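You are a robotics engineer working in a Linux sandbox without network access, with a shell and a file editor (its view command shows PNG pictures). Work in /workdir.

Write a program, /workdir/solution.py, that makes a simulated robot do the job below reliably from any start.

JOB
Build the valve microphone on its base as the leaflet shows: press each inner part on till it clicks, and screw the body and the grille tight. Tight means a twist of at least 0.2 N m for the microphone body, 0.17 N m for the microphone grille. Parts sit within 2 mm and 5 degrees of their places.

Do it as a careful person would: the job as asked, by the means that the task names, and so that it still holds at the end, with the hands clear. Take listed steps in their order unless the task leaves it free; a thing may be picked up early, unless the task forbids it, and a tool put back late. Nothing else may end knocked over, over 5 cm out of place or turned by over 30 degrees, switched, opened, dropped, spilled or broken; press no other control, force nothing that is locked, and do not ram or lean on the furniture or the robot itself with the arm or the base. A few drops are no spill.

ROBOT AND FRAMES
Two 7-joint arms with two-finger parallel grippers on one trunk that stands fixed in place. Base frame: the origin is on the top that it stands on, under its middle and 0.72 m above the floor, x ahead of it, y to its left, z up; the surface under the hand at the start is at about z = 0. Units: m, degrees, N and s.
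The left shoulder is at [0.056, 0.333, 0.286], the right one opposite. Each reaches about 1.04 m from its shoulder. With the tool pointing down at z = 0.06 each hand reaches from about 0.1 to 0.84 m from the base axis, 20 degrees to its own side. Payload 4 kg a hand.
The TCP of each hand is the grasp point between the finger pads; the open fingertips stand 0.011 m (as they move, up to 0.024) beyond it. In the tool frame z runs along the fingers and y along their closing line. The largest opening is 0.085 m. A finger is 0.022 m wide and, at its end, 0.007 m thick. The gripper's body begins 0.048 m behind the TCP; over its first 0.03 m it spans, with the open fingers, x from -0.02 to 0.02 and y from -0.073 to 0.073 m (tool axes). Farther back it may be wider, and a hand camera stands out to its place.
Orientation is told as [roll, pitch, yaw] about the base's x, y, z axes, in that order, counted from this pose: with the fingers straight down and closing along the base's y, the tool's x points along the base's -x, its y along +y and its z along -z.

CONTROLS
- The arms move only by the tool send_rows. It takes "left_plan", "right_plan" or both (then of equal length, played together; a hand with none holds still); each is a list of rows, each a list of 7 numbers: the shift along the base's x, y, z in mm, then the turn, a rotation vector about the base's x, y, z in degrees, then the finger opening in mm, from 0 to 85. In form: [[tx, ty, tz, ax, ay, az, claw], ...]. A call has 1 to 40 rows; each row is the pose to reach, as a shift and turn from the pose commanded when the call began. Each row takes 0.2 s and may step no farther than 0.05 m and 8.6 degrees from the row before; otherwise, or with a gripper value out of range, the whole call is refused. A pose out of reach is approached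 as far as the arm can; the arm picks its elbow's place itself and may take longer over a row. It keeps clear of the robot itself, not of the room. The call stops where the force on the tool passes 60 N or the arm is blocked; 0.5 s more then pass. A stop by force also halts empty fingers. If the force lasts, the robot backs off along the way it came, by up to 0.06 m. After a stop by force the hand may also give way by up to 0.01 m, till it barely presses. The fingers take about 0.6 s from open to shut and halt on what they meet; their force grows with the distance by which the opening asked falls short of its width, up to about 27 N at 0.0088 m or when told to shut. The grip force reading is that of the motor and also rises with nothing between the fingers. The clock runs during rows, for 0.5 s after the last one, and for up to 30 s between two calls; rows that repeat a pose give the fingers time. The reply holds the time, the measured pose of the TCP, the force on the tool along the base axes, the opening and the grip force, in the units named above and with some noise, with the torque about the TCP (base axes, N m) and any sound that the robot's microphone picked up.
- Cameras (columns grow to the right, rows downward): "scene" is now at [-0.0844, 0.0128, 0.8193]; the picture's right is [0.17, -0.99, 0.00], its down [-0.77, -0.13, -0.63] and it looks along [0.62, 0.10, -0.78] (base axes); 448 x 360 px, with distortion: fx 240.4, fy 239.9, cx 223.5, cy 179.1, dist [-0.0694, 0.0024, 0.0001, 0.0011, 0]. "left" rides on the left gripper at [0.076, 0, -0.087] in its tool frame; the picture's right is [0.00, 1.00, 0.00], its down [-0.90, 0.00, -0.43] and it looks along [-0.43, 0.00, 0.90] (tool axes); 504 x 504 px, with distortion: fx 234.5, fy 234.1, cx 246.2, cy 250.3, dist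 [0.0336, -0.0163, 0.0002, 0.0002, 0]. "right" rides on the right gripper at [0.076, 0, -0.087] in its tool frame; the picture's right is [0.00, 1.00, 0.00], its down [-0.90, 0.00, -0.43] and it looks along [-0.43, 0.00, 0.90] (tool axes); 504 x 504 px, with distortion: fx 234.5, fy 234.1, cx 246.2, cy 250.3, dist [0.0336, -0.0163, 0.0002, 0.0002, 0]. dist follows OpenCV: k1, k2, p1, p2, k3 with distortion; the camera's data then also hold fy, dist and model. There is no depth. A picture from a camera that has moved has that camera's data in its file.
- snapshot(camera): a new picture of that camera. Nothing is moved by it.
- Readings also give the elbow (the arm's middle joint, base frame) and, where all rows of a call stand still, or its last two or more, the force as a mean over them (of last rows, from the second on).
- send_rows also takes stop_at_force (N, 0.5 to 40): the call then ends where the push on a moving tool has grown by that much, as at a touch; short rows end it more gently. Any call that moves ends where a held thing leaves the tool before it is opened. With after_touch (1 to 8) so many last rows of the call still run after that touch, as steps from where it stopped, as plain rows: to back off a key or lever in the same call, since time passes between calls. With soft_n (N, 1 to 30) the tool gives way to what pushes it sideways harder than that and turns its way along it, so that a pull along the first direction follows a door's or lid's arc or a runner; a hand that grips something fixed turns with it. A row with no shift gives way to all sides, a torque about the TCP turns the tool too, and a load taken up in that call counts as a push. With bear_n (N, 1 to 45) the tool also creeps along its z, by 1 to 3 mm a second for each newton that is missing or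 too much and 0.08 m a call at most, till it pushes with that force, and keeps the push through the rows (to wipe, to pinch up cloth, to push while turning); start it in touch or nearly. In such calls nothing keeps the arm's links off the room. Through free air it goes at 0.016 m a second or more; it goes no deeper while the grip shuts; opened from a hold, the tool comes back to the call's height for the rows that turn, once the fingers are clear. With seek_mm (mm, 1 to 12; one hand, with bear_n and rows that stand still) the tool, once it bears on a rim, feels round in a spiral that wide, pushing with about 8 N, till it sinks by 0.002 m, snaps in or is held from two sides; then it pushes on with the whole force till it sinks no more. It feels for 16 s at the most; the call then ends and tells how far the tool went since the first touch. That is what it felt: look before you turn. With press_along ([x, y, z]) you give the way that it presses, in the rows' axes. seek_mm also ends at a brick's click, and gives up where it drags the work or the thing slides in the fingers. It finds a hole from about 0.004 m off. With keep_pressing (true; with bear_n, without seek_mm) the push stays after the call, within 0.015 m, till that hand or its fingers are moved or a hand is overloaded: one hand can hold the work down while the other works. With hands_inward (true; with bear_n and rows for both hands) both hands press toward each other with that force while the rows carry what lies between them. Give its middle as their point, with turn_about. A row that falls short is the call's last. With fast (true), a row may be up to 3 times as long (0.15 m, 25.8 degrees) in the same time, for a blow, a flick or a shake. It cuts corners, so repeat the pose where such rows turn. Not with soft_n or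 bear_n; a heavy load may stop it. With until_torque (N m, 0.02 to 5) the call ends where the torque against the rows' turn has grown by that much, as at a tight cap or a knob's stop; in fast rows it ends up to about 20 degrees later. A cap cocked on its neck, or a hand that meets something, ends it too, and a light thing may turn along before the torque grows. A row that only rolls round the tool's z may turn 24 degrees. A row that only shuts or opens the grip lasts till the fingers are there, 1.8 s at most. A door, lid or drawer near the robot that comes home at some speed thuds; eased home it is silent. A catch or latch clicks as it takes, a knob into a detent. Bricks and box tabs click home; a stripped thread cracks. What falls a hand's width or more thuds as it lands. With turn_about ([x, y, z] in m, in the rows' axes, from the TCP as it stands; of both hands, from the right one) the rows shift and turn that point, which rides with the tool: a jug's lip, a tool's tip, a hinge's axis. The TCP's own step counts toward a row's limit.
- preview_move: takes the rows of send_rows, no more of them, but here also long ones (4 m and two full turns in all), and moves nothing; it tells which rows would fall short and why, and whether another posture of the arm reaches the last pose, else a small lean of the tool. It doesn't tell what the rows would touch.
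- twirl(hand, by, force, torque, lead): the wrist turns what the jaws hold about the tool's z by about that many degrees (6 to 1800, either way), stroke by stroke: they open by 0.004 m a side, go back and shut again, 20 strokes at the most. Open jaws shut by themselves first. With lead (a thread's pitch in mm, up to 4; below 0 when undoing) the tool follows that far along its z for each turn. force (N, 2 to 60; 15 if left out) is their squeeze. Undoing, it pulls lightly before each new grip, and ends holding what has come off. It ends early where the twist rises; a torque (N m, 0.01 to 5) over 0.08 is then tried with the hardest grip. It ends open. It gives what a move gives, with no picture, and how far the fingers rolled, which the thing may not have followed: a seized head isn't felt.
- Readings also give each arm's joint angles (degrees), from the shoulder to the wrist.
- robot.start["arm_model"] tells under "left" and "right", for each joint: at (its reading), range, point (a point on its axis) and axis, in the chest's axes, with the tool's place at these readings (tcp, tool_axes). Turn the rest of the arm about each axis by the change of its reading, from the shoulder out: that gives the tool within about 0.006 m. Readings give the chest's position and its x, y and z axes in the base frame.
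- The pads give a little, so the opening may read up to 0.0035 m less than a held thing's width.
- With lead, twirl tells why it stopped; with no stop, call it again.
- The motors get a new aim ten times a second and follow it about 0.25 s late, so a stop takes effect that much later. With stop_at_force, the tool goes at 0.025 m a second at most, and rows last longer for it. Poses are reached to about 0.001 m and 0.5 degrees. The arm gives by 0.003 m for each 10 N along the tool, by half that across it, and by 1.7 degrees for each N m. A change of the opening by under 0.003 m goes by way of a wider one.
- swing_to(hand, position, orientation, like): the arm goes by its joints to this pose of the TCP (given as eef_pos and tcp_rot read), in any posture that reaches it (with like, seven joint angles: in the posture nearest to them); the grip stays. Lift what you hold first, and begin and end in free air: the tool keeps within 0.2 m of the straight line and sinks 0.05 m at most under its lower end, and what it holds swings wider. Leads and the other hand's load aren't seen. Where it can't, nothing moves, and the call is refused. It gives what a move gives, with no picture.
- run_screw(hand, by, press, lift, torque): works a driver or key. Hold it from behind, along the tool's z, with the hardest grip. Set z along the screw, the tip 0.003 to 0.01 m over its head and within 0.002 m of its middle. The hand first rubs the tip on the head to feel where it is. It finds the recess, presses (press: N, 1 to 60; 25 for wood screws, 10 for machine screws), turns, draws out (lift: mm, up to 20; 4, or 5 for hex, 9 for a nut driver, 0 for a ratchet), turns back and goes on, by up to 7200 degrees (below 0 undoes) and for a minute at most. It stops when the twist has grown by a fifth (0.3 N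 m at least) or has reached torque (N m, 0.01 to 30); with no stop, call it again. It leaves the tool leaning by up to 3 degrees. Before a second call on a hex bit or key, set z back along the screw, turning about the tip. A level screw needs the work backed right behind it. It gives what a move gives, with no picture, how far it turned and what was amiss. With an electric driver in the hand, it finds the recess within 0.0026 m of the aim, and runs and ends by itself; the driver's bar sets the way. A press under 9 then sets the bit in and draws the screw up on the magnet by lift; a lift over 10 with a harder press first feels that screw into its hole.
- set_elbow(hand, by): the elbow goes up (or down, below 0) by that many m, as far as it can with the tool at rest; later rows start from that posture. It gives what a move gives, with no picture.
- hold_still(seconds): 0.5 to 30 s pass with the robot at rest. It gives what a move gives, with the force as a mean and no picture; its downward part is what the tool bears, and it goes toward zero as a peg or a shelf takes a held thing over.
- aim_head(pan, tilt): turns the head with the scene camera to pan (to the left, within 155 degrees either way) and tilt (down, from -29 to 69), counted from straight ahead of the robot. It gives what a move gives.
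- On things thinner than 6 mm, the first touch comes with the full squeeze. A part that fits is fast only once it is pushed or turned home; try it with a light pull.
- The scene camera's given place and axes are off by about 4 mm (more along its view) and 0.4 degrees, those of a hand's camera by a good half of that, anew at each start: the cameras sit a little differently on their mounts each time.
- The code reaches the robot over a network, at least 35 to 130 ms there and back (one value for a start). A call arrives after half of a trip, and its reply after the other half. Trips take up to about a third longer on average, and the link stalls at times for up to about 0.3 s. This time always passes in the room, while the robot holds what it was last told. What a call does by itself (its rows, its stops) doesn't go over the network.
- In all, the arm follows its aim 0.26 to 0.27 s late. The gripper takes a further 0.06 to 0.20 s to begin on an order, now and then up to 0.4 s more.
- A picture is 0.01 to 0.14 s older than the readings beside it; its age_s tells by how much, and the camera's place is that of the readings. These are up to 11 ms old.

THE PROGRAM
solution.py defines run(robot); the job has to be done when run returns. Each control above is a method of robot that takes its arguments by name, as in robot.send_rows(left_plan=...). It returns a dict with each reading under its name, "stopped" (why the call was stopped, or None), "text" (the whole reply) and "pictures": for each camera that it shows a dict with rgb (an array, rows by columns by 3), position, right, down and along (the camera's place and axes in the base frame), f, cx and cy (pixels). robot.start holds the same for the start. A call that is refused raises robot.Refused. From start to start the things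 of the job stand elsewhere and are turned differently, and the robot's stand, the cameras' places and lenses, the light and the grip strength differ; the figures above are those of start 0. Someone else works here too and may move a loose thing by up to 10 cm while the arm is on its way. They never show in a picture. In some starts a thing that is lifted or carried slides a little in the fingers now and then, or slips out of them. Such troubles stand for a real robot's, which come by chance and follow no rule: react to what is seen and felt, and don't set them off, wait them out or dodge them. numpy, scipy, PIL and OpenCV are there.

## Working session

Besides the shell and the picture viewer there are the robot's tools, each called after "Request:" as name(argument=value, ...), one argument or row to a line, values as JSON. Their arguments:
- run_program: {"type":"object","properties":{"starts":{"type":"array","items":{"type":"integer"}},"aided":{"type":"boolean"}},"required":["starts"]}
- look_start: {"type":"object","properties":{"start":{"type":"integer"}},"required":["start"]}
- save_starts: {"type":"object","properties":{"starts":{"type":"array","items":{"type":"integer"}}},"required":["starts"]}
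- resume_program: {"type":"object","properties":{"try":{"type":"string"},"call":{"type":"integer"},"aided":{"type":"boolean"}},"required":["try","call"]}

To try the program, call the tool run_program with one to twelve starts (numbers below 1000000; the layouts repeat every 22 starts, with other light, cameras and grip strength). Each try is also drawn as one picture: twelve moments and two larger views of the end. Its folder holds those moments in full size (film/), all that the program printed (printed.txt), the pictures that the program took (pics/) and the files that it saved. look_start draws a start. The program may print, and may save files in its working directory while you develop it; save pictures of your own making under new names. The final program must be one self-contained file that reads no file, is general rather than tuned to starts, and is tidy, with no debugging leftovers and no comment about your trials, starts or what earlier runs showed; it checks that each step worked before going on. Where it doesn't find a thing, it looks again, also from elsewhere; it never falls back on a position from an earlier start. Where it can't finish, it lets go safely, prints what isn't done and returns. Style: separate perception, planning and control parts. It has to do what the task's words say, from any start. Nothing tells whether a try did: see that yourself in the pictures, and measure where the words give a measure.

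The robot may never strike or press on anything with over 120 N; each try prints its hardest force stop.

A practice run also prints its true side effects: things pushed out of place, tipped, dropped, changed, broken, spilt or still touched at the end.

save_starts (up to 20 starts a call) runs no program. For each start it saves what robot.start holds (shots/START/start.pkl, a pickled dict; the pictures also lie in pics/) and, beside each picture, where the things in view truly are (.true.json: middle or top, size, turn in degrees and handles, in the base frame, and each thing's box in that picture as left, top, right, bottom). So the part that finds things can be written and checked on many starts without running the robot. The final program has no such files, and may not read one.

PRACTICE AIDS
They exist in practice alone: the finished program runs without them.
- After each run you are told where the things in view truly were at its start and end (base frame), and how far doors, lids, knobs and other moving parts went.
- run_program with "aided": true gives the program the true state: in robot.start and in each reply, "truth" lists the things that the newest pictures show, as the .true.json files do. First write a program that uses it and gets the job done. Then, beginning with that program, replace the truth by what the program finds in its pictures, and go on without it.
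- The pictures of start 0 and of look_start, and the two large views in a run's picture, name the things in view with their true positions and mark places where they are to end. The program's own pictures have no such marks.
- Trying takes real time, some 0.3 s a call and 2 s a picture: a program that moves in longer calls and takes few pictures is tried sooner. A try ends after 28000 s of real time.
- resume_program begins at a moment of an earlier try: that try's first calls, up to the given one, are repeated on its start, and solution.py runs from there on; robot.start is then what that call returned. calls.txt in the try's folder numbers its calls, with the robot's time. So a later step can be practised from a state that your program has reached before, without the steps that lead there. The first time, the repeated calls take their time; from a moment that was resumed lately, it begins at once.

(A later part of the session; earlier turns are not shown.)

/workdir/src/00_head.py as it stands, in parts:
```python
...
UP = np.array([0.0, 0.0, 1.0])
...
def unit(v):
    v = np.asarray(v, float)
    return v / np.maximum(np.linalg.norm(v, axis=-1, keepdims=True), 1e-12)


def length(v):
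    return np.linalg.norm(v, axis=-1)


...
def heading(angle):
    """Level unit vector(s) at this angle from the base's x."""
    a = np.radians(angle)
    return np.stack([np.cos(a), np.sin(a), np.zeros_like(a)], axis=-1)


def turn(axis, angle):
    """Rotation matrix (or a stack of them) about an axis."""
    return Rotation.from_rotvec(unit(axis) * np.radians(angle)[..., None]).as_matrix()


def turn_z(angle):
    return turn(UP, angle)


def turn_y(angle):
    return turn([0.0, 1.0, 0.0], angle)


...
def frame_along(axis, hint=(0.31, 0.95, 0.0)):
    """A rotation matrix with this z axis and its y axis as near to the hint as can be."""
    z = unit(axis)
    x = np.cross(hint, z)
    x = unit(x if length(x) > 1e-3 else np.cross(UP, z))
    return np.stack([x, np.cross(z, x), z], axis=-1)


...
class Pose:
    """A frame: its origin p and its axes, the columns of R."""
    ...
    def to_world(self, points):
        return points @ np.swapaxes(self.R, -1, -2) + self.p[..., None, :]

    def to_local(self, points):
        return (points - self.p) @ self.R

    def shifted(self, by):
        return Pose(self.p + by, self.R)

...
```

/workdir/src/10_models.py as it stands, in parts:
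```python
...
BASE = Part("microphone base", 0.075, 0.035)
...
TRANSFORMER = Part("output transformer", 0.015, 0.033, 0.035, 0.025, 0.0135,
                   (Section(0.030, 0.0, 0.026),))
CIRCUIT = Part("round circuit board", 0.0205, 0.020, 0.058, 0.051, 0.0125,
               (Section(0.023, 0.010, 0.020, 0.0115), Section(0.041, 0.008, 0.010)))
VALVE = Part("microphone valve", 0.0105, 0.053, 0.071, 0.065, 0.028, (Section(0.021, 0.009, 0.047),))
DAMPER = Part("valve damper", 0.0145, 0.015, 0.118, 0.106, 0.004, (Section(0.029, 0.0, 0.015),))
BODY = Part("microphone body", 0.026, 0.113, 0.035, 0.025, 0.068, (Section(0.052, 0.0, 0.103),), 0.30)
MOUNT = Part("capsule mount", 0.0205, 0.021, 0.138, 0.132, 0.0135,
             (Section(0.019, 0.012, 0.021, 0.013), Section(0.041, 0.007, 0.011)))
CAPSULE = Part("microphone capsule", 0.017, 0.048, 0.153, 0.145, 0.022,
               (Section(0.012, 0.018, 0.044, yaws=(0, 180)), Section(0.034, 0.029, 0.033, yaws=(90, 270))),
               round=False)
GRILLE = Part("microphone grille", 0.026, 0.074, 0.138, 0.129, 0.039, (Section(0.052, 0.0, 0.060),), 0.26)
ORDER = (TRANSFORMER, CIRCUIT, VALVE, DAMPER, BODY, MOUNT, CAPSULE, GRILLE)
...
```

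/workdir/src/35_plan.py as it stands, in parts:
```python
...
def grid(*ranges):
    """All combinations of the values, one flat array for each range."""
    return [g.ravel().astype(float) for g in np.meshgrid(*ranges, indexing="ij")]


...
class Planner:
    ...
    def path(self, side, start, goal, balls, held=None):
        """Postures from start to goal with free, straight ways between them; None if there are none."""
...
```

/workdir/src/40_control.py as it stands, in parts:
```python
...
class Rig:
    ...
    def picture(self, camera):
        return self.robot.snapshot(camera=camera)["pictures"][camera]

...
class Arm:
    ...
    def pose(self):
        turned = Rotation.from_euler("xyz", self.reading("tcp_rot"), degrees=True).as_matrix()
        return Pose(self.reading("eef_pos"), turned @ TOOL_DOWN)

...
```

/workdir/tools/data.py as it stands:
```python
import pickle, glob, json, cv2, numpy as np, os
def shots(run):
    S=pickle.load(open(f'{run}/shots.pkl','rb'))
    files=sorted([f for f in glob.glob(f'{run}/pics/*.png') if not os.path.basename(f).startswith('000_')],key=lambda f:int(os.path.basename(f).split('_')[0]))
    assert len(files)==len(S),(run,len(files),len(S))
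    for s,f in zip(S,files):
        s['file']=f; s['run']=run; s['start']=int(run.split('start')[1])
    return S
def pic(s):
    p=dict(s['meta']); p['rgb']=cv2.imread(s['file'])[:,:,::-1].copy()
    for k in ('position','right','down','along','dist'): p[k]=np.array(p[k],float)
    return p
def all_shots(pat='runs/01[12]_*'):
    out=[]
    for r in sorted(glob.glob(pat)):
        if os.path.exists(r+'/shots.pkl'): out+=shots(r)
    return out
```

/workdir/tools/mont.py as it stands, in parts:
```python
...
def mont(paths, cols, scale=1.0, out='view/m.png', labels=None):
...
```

View /workdir/view/m.png

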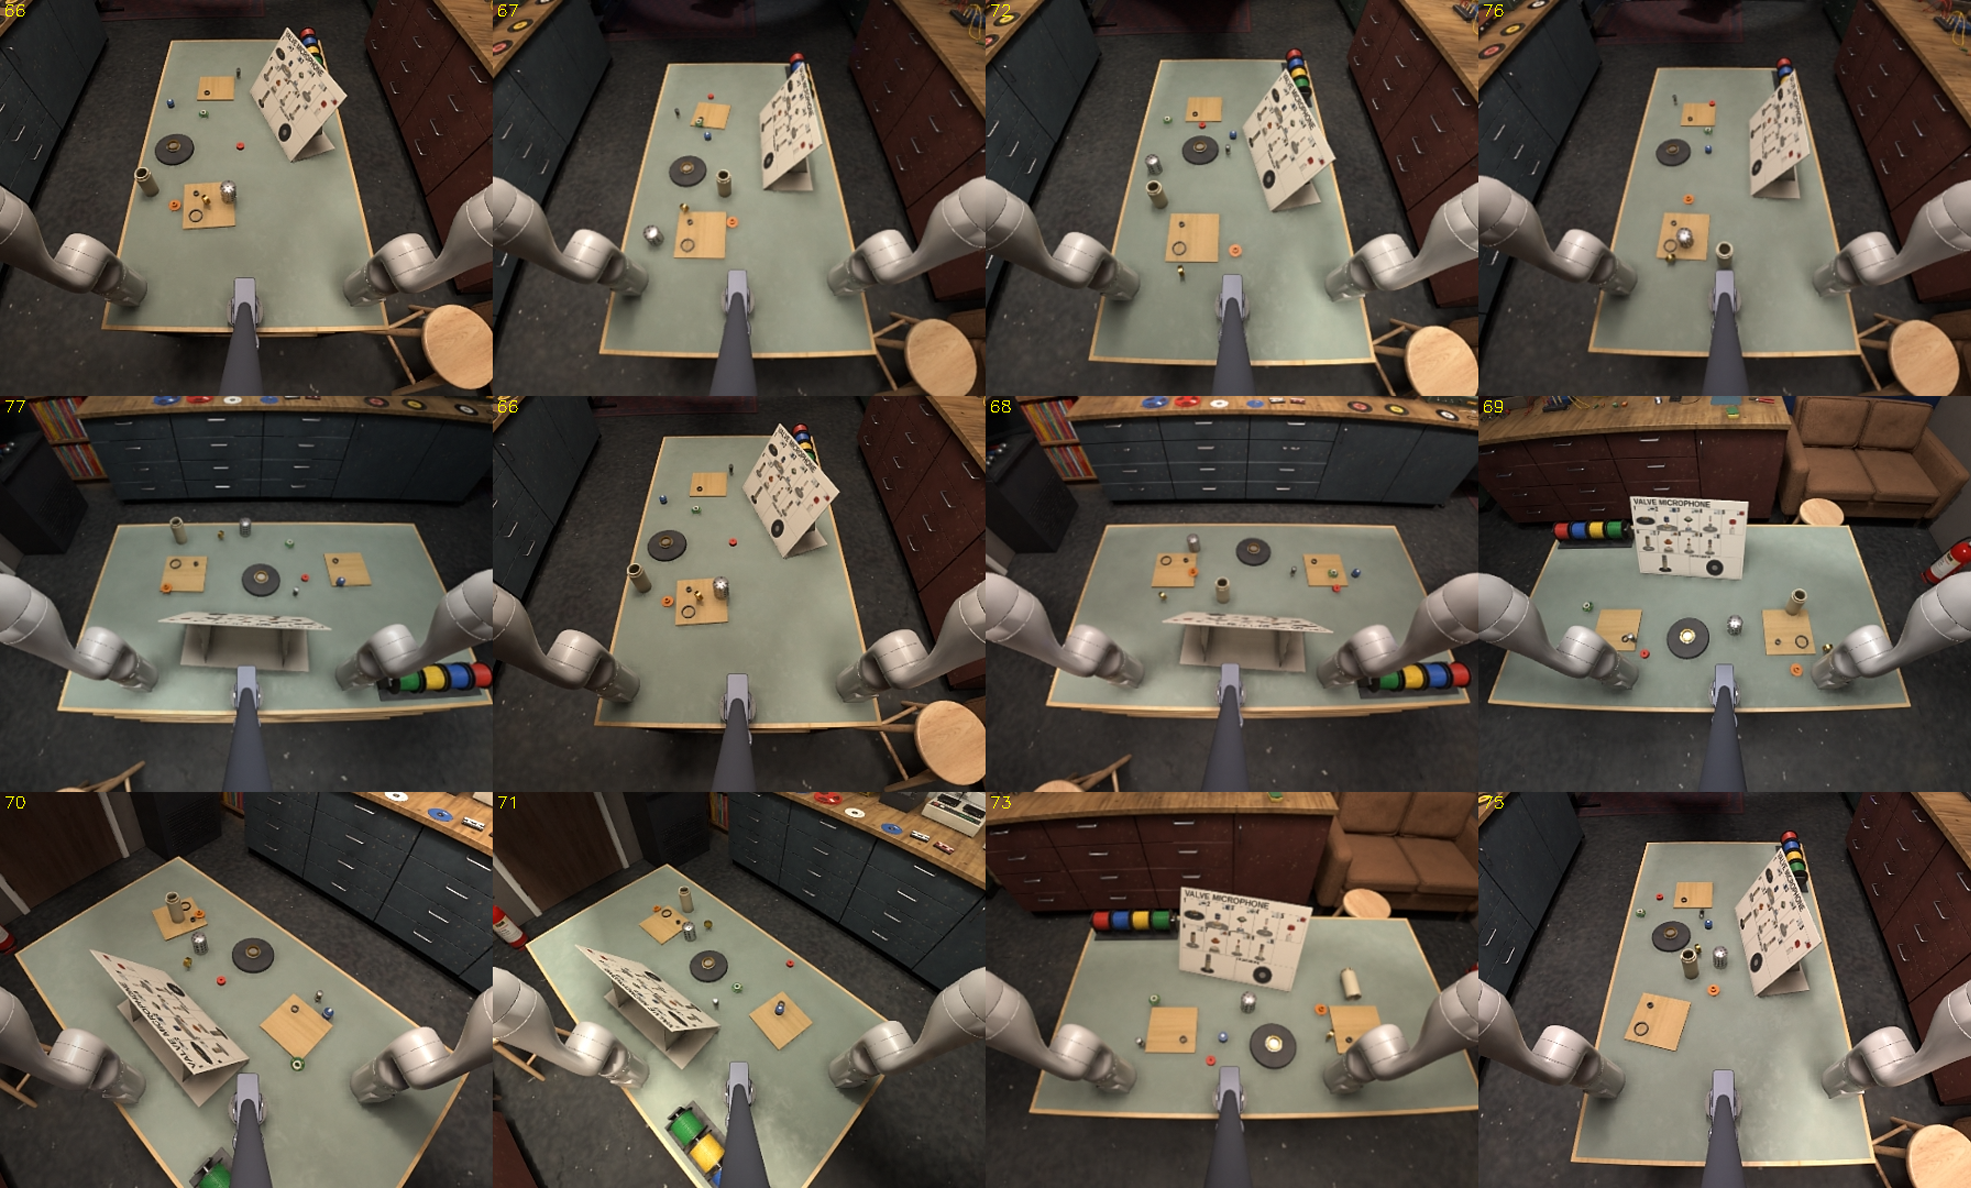

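View /workdir/view/m2.png

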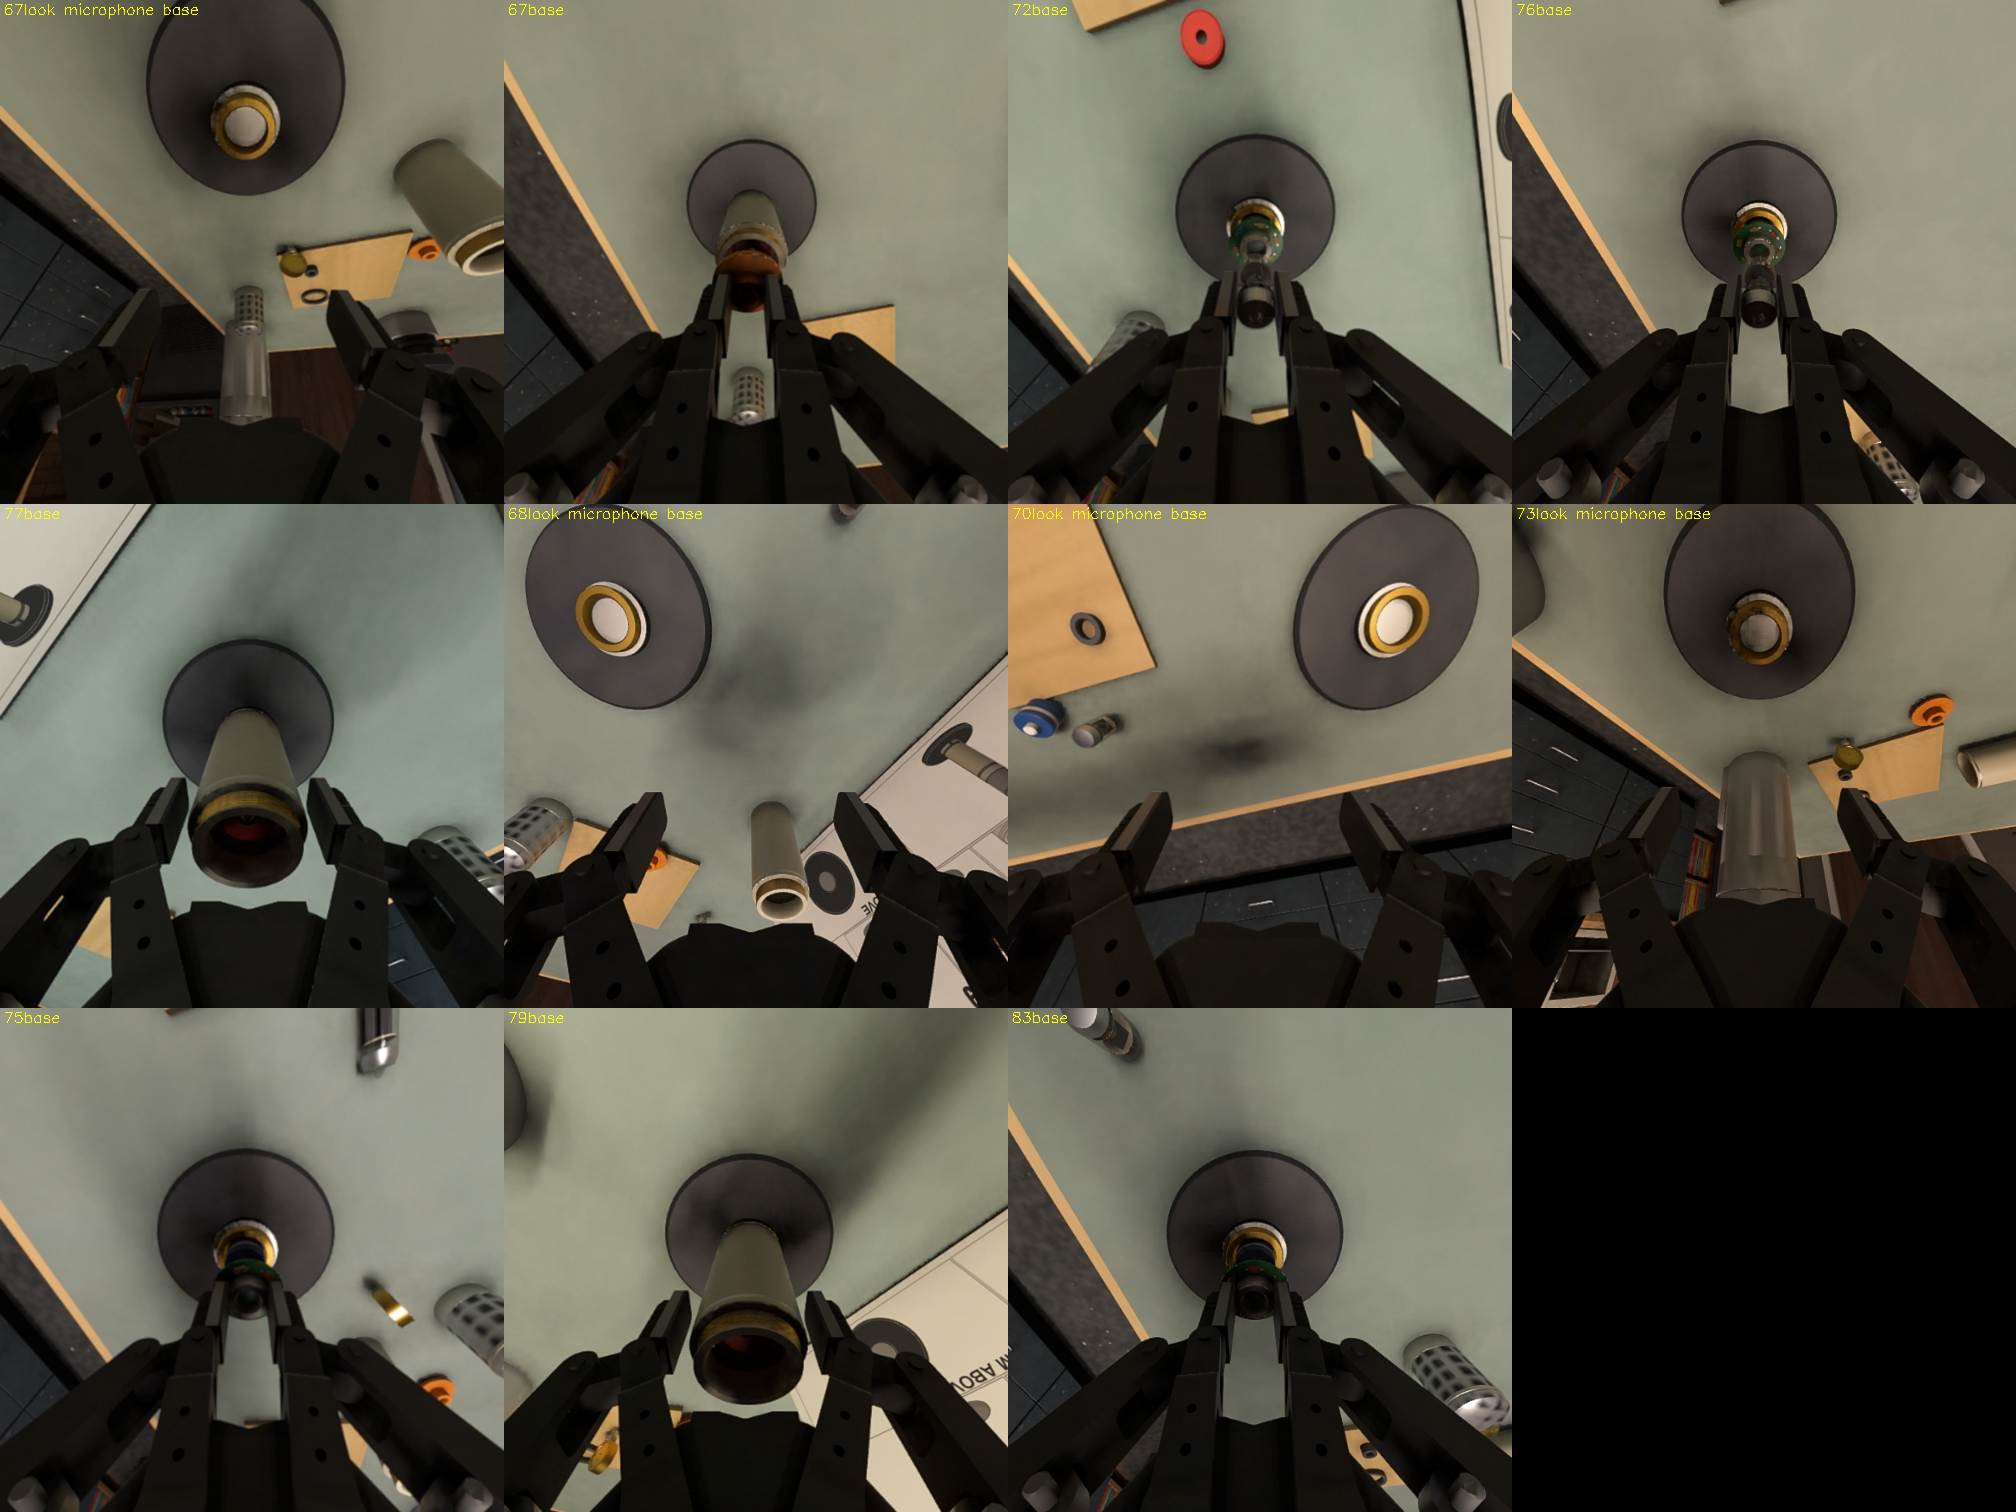

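```bash
mkdir -p /workdir/dev && cd /workdir && cat > src/12_shapes.py <<'EOF'


class Lathe:
    """A turned solid. Its outline (radius mm, height mm, material up to there) runs outward, up and inward."""

    def __init__(self, *outline, at=Pose(np.zeros(3), np.eye(3))):
        self.at = at
        self.corners = np.array([corner[:2] for corner in outline], float) / 1000
        self.materials = np.array([MATERIALS.index(corner[2]) for corner in outline[1:]])
        self.spans = np.diff(self.corners, axis=0)
        self.normals = unit(self.spans[:, ::-1] * [1, -1])

    def cast(self, eye, rays):
        """How far each ray goes till it meets the solid, and the material it meets."""
        o, d = self.at.to_local(eye), (rays @ self.at.R)[:, None]
        (r0, z0), (dr, dz) = self.corners[:-1].T, self.spans.T
        rise, slope = r0 * dz + (o[2] - z0) * dr, d[..., 2] * dr
        a = dz ** 2 * np.sum(d[..., :2] ** 2, axis=-1) - slope ** 2
        b = dz ** 2 * (d[..., :2] @ o[:2]) - rise * slope
        root = np.sqrt(np.maximum(b ** 2 - a * (dz ** 2 * (o[:2] @ o[:2]) - rise ** 2), 0.0))
        t = np.stack([-b - root, -b + root]) / np.where(a == 0, 1e-30, a)
        hit = o + t[..., None] * d
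        r, z = np.hypot(hit[..., 0], hit[..., 1]) - r0, hit[..., 2] - z0
        share = np.clip((r * dr + z * dz) / (dr ** 2 + dz ** 2), 0.0, 1.0)
        t = np.where(np.hypot(r - share * dr, z - share * dz) < 1e-5, t, np.inf).min(axis=0)
        return t.min(axis=1), self.materials[t.argmin(axis=1)]

    def edges(self, eye, spacing):
        """Points and directions of its rims and outlines as seen from the eye, hidden ones too."""
        o = self.at.to_local(eye)
        away, azimuth = np.hypot(o[0], o[1]) + 1e-9, np.degrees(np.arctan2(o[1], o[0]))
        # A face is turned to the eye where normal_r * cos(angle from the eye's azimuth) > limit.
        limit = (np.sum(self.normals * self.corners[:-1], axis=1) - self.normals[:, 1] * o[2]) / away
        shown = self.materials != UNSEEN
        points, directions = [], []
        for i, (r, z) in enumerate(self.corners[:-1]):
            if r > 0 and (shown[i] or shown[i - 1]):
                angles = np.linspace(0.0, 360.0, int(6.28 * r / spacing) + 4, endpoint=False)
                facing = [self.normals[j, 0] * np.cos(np.radians(angles)) > limit[j] for j in (i - 1, i)]
                marked = self.materials[i - 1] != self.materials[i] or self.normals[i - 1] @ self.normals[i] < 0.6
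                keep = facing[0] ^ facing[1] | facing[0] & (marked and shown[i] and shown[i - 1])
                points.append(r * heading(azimuth + angles[keep]) + z * UP)
                directions.append(heading(azimuth + angles[keep] + 90))
            if shown[i] and abs(limit[i]) < self.normals[i, 0]:
                count = int(length(self.spans[i]) / spacing) + 1
                line = self.corners[i] + (np.arange(count)[:, None] + 0.5) / count * self.spans[i]
                for sign in (1, -1):
                    out = heading(azimuth + sign * np.degrees(np.arccos(limit[i] / self.normals[i, 0])))
                    points.append(line[:, :1] * out + line[:, 1:] * UP)
                    directions.append(np.tile(unit(self.spans[i, 0] * out + self.spans[i, 1] * UP), (count, 1)))
        return self.at.to_world(np.concatenate(points)), np.concatenate(directions) @ self.at.R.T


SHAPES = {
    BASE: [Lathe((0, 0, None), (75, 0, "black"), (75, 14, "black"), (45, 14, "slate"), (0, 14, None))],
    TRANSFORMER: [Lathe((0, 0, None), (15, 0, "blue"), (15, 11, "blue"), (15, 16, "cream"), (15, 26, "blue"),
                        (5, 26, "blue"), (5, 33, "white"), (0, 33, "white"))],
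    CIRCUIT: [Lathe((0, 0, None), (9, 0, "white"), (9, 8, "white"), (20.5, 8, "green"), (20.5, 10, "green"),
                    (11.5, 10, "green"), (11.5, 20, "white"), (7.5, 20, "white"), (7.5, 10, "white"),
                    (0, 10, "green"))],
    VALVE: [Lathe((0, 0, None), (6, 0, "pins"), (6, 15, "pins"), (7.5, 15, "anode"), (7.5, 40, "anode"),
                  (10.5, 40, "cap"), (10.5, 48, "cap"), (7, 50.5, "cap"), (0, 52, "cap"))],
    DAMPER: [Lathe((4, 12, None), (10.6, 12, "red"), (10.6, 0, "red"), (14.5, 0, "red"), (14.5, 15, "red"),
                   (4, 15, "red"), (4, 12, "red"))],
    BODY: [Lathe((22, 0, None), (26, 0, "beige"), (26, 104, "beige"), (22, 104, "beige"), (22, 113, "brass"),
                 (16.5, 113, "beige"), (16.5, 104, "beige"), (22, 104, "beige"), (22, 0, "beige"))],
    MOUNT: [Lathe((0, 0, None), (16, 0, "orange"), (16, 6, "orange"), (20.5, 6, "orange"), (20.5, 11, "orange"),
                  (9.5, 11, "orange"), (9.5, 21, "orange"), (4.5, 21, "orange"), (4.5, 13, "orange"),
                  (0, 13, "orange"))],
    CAPSULE: [Lathe((0, 0, None), (5, 0, "pins"), (5, 15, "pins"), (0, 15, "pins")),
              Lathe((0, -6, None), (17, -6, "brass"), (17, 6, "brass"), (0, 6, "brass"),
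                    at=Pose(0.031 * UP, turn([1.0, 0.0, 0.0], 90.0)))],
    GRILLE: [Lathe((0, 0, None), (26, 0, "mesh"), (26, 62, "mesh"), (22, 68, "dome"), (13, 72.4, "dome"),
                   (0, 74, "dome"))],
}
EOF
cat > dev/core.py <<'EOF'
class View:
    def __init__(self, picture, mount=None):
        self.focal, self.centre = np.array([picture["f"], picture["fy"]]), np.array([picture["cx"], picture["cy"]])
        lens = np.array([[self.focal[0], 0, self.centre[0]], [0, self.focal[1], self.centre[1]], [0, 0, 1]])
        size = picture["rgb"].shape[1::-1]
        maps = cv2.initUndistortRectifyMap(lens, np.array(picture["dist"], float), None, lens, size, cv2.CV_32FC1)
        rgb = cv2.remap(picture["rgb"].astype(np.float32), *maps, cv2.INTER_CUBIC, borderMode=cv2.BORDER_REPLICATE).clip(0)
        self.rgb = rgb
        self.given = Pose(np.array(picture["position"], float), np.stack([unit(picture[k]) for k in ("right", "down", "along")], axis=1))
        self.camera = self.given
        self.edges = edge_field(rgb)

    def project(self, points):
        local = self.camera.to_local(points)
        return local[..., :2] / np.maximum(local[..., 2:], 1e-3) * self.focal + self.centre

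def edge_field(rgb, sigma=0.9):
    mixed = cv2.GaussianBlur(rgb, (0, 0), sigma) @ np.float32([[1 / 3, 1, -0.35], [1 / 3, -1, -0.35], [1 / 3, 0, 0.7]])
    gx, gy = (cv2.Scharr(mixed, -1, *order, scale=1 / 32) for order in ((1, 0), (0, 1)))
    xx, yy, xy = (np.sum(a * b, axis=-1) for a, b in ((gx, gx), (gy, gy), (gx, gy)))
    noise = (1.0 + 0.012 * mixed[..., 0]) ** 2
    strongest = cv2.GaussianBlur(cv2.dilate(xx + yy, np.ones((5, 5))), (0, 0), 1.0)
    return np.dstack([xx - yy, 2 * xy]) / (strongest + noise)[..., None]

def sample(image, pixels):
    return cv2.remap(image, np.ascontiguousarray(pixels, np.float32), None, cv2.INTER_LINEAR)

def cast(shape, eye, rays):
    depths, materials = (np.array(column) for column in zip(*(lathe.cast(eye, rays) for lathe in shape)))
    return depths.min(axis=0), materials[depths.argmin(axis=0), np.arange(len(rays))]

class Template:
    def __init__(self, part, pose, view, n=25):
        shape, eye, middle = SHAPES[part], pose.to_local(view.camera.p), part.height / 2 * UP
        size = np.hypot(part.radius, part.height / 2)
        across = frame_along(middle - eye)[:, :2]
        steps = np.linspace(-1.25, 1.25, n) * size
        targets = middle + np.stack(grid(steps, steps), axis=-1) @ across.T
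        rays = unit(targets - eye)
        depth, material = cast(shape, eye, rays)
        hit = np.isfinite(depth)
        inside = hit & (material != UNSEEN)
        rim = ndimage.binary_dilation(hit.reshape(n, n), iterations=2).ravel() & ~hit
        points, directions = (np.concatenate(c) for c in zip(*(lathe.edges(eye, size / 10) for lathe in shape)))
        seen = cast(shape, eye, unit(points - eye))[0] > length(points - eye) - 0.001
        self.edge = pose.to_world(points[seen])
        du, dv = unit(view.project(self.edge + 1e-4 * directions[seen] @ pose.R.T) - view.project(self.edge)).T
        self.normal = np.c_[dv ** 2 - du ** 2, -2 * du * dv]
        self.inside, self.material = pose.to_world(eye + depth[inside, None] * rays[inside]), material[inside]
        self.around = pose.to_world(targets[rim])
        self.view = view
EOF
cat > dev/lib.py <<'EOF'
import sys, os, pickle, time; sys.path.insert(0,'/workdir/tools'); os.chdir('/workdir')
from data import *; from mont import mont
def src(*names):
    return ''.join(open('/workdir/'+n).read() for n in names)
exec(src('src/00_head.py','src/10_models.py'))
MATERIALS=(None,'table','wood','paper','black','slate','blue','cream','white','green','pins','anode','cap','red','beige','brass','orange','mesh','dome'); UNSEEN=0
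exec(src('src/12_shapes.py','src/30_kin.py','src/35_plan.py','dev/core.py'))
ALL=(BASE,)+ORDER; BYNAME={p.name:p for p in ALL}
def true_pose(part, t):
    c = np.array(t['centre'], float)
    if t['tilt'] < 3:
        return Pose(np.r_[c[:2], 0.009 if t['foot_top_z'][0] > 0.005 else 0.0], turn_z(float(t['yaw'])))
    R = turn_z(float(t['yaw'])) @ turn_y(float(t['tilt']))
    return Pose(c - R[:, 2] * part.height / 2, R)
def draw(view,part,pose,size=250,span=1.35,tpl=True,gamma=0.7):
    c=part.middle(pose); uv=view.project(c); d=view.camera.to_local(c)[2]
    r=view.focal[0]*np.hypot(part.radius,part.height/2)*span/d*(length(c-view.camera.p)/d)**0.7; k=size/2/r
    M=np.array([[k,0,size/2-uv[0]*k],[0,k,size/2-uv[1]*k]])
    im=cv2.warpAffine(np.clip(view.rgb[:,:,::-1],0,255).astype(np.uint8),M,(size,size),flags=cv2.INTER_CUBIC)
    im=(255*(im/255.)**gamma).astype(np.uint8)
    if tpl:
        t=Template(part,pose,view)
        for u in view.project(t.edge)@M[:,:2].T+M[:,2]: cv2.circle(im,(int(u[0]*16),int(u[1]*16)),14,(0,255,255),-1,cv2.LINE_AA,4)
    return im
def shift_fit(part,pose,view,sig=0.003):
    rng=np.random.default_rng(0); mean=np.zeros(3); C=np.eye(3)*sig
    t=Template(part,pose,view)
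    for it in range(12):
        x=mean+rng.normal(size=(200,3))@C.T
        s=np.sum(sample(view.edges,view.project(t.edge+x[:,None]))*t.normal,axis=-1).mean(1)-0.5*(length(x)/0.03)**2
        e=x[np.argsort(-s)[:20]]; C=np.linalg.cholesky((e-mean).T@(e-mean)/20+1e-12*np.eye(3)); mean=e.mean(0)
    return pose.shifted(mean),s.max()
EOF
cat > dev/t1.py <<'EOF'
exec(open('/workdir/dev/lib.py').read())
import random; random.seed(2)
S=all_shots(); ims=[];labs=[]
for part in ALL:
    c=[s for s in S if s['tag'] in ('look '+part.name,'pre '+part.name) and s['all_truth'][part.name]['tilt']<3]; random.shuffle(c)
    for s in c[:8]:
        v=View(pic(s)); t0=time.time(); pose,sc=shift_fit(part,true_pose(part,s['all_truth'][part.name]),v)
        ims.append(draw(v,part,pose,220)); labs.append('%d %.2f'%(s['start'],sc))
print(time.time()-t0)
mont(ims,8,1.0,'view/m.png',labs)
EOF
python3 dev/t1.py
```

```text
0.03468823432922363
```

View /workdir/view/m.png

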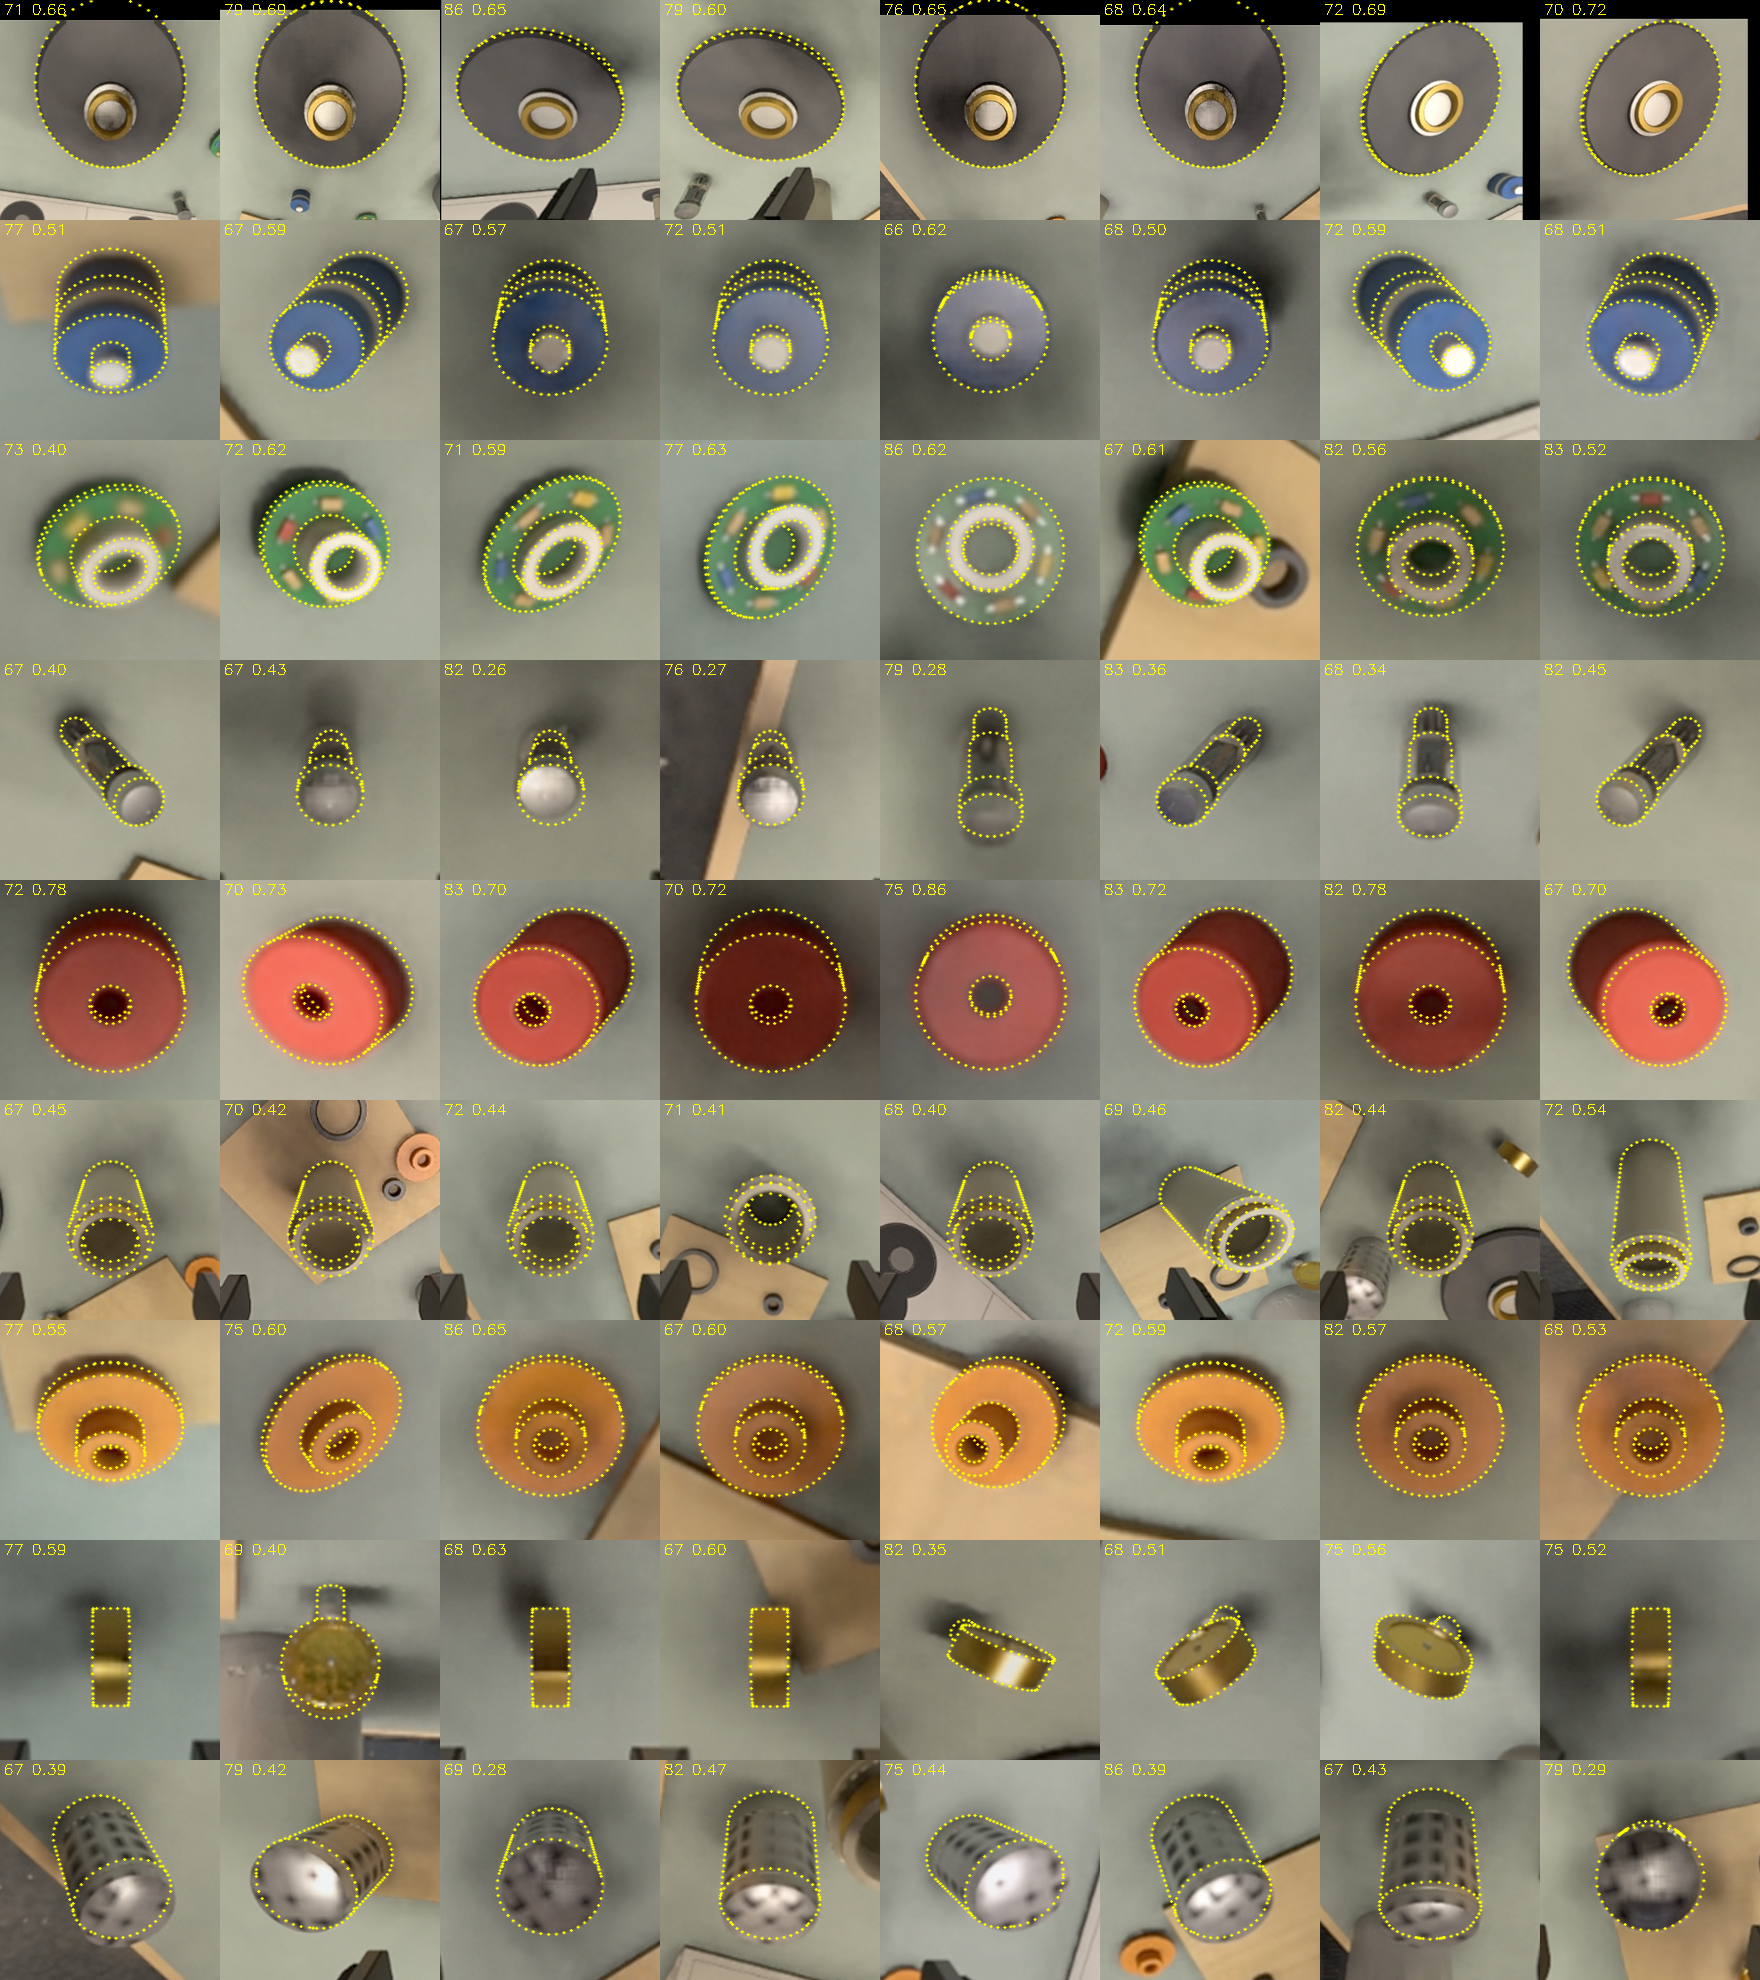

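```bash
cd /workdir && cat > dev/t2.py <<'EOF'
exec(open('/workdir/dev/lib.py').read())
S=all_shots(); runs=sorted(set(s['run'] for s in S))
def skew(v): return np.cross(np.eye(3),v)
def solve(obs):
    # measured = true - R dt - (R dr) x (p - eye)
    A=[];b=[]
    for cam,p in obs:
        A.append(np.c_[-cam.R, skew(p-cam.p)@cam.R, np.eye(3)[:,:2]]); b.append(p)
    A=np.concatenate(A); b=np.concatenate(b)
    W=np.concatenate([np.diag(1/np.array([0.00015,0.00015,0.0005]))@frame_along(p-cam.p).T for cam,p in obs]).reshape(-1,3,3)
    Aw=(W@A.reshape(-1,3,8)).reshape(-1,8); bw=(W@b.reshape(-1,3,1)).ravel()
    prior=np.diag(np.r_[[1/0.002]*3,[1/np.radians(0.2)]*3,0,0])
    x=np.linalg.lstsq(np.r_[Aw,prior],np.r_[bw,np.zeros(8)],rcond=None)[0]
    return x,(A@x-b).reshape(-1,3)
np.set_printoptions(precision=1,suppress=True,linewidth=200)
for r in runs:
    c=[s for s in S if s['run']==r and s['tag']=='look microphone base']
    obs=[]
    for s in c:
        v=View(pic(s)); tp=true_pose(BASE,s['all_truth'][BASE.name]); pose,sc=shift_fit(BASE,tp,v); pose,sc=shift_fit(BASE,pose,v,0.001); obs.append((v.camera,pose.p))
    x,res=solve(obs)
    print(r[5:],c[0]['camera'][0],'dt',x[:3]*1000,'dr',np.degrees(x[3:6]).round(2),'base err',(x[6:]-tp.p[:2])*1000,'raw',np.array([(o[1]-tp.p)*1000 for o in obs]).ravel(),'res',np.abs(res).max()*1000//0.1/10)
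EOF
python3 dev/t2.py
```

```text
Traceback (most recent call last):
  File "/workdir/dev/t2.py", line 21, in <module>
    x,res=solve(obs)
          ~~~~~^^^^^
  File "/workdir/dev/t2.py", line 9, in solve
    A=np.concatenate(A); b=np.concatenate(b)
ValueError: need at least one array to concatenate
```

```bash
cd /workdir && sed -i 's/^    obs=\[\]$/    obs=[]\n    if not c: continue/' dev/t2.py && python3 dev/t2.py
```

```text
011_start67 l dt [ 0.7  0.5 -0.2] dr [ 0.1  0.  -0.1] base err [-0.5 -0.3] raw [-0.6  0.2 -0.9  0.5 -1.1 -1.4  0.1 -0.4 -0.4] res 0.8
011_start72 l dt [0.5 2.8 2. ] dr [-0.1  0.1 -0.2] base err [ 1.1 -0.7] raw [ 4.3 -1.5 -1.4  2.5  2.1  0.1 -1.1  2.7 -0.9] res 0.5
011_start76 l dt [-1.2  0.4 -4.3] dr [ 0.1  0.2 -0. ] base err [ 0.  -0.4] raw [-3.6 -0.4 -3.5  0.1  1.  -4.3  2.7  1.4 -4.5] res 0.7
011_start77 r dt [0.4 2.4 0.1] dr [ 0.   0.1 -0.1] base err [1.5 0.2] raw [ 2.3  1.5 -2.2  0.4  1.7 -1.4 -0.8  0.2 -1.5] res 0.4
012_start66 l dt [ 1.   1.1 -0.6] dr [-0.  -0.1 -0.2] base err [0.6 0.5] raw [ 0.8  0.7 -1.8  0.9  1.1 -0.8  0.   0.9 -2.3] res 0.5
012_start68 r dt [-0.7  2.3  1.3] dr [-0.1  0.1  0.1] base err [-0.1  1. ] raw [ 2.1  1.9 -1.7  1.8 -1.3 -0.  -1.2 -1.3 -1.5] res 0.7
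012_start69 l dt [ 0.9  1.9 -6.1] dr [ 0.2 -0.  -0.2] base err [ 1.3 -0.6] raw [-0.4  3.4 -5.3 -1.9  0.3 -7.2  4.9 -3.  -5.1] res 1.4
012_start70 r dt [0.9 2.6 1.3] dr [-0.1 -0.1 -0.2] base err [ 1.3 -1.3] raw [ 3.3  0.2 -2.1  0.5  1.7 -0.3 -1.6 -1.  -2.2] res 0.8
012_start71 l dt [ 1.7 -0.2  3. ] dr [-0.1 -0.1 -0.2] base err [-0.7  0.3] raw [ 1.8 -0.1  1.8 -0.5  1.7  3.1 -2.9  1.8  0.8] res 0.5
012_start73 r dt [-1.   4.  -7.5] dr [0.2 0.2 0.1] base err [-0.   0.1] raw [-1.3 -3.6 -7.8 -2.   0.6 -8.9  3.   1.8 -9.1] res 2.1
012_start75 l dt [-1.2  1.4 -1.2] dr [ 0.1 -0.2  0.2] base err [0.2 0.5] raw [-0.8 -0.8 -2.3 -0.9  0.7 -2.5 -1.2  1.6 -2.2] res 0.6
012_start79 l dt [ 2.4 -0.6 -7.6] dr [ 0.1 -0.1 -0.1] base err [-0.9  0.5] raw [-2.9  7.2 -4.7 -5.5  0.1 -6.1 -3.1 -4.9 -6.5] res 0.4
012_start82 l dt [ 0.5  1.8 -3.8] dr [0.1 0.1 0. ] base err [ 0.2 -1.6] raw [-1.2  0.4 -4.2 -0.2 -1.6 -5.   0.4 -2.9 -4.2] res 0.6
012_start83 l dt [-0.4  0.8 -3.4] dr [ 0.  -0.  -0.1] base err [-0.6  0.7] raw [-2.9  0.3 -2.7 -0.9  1.3 -4.1  0.8  1.9 -3.3] res 0.6
012_start84 l dt [ 1.5 -1.4  1.9] dr [ 0.  -0.2  0.2] base err [-0.3 -0.1] raw [ 0.2  0.9  1.8 -1.   0.2  2.2 -1.5 -1.7  1.4] res 0.6
012_start86 l dt [-1.5 -0.3 -2.2] dr [ 0.1 -0.1 -0.3] base err [0.7 0.3] raw [-2.6 -0.3 -1.5  1.9 -3.1 -2.4  3.  -1.2 -2. ] res 0.8
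```

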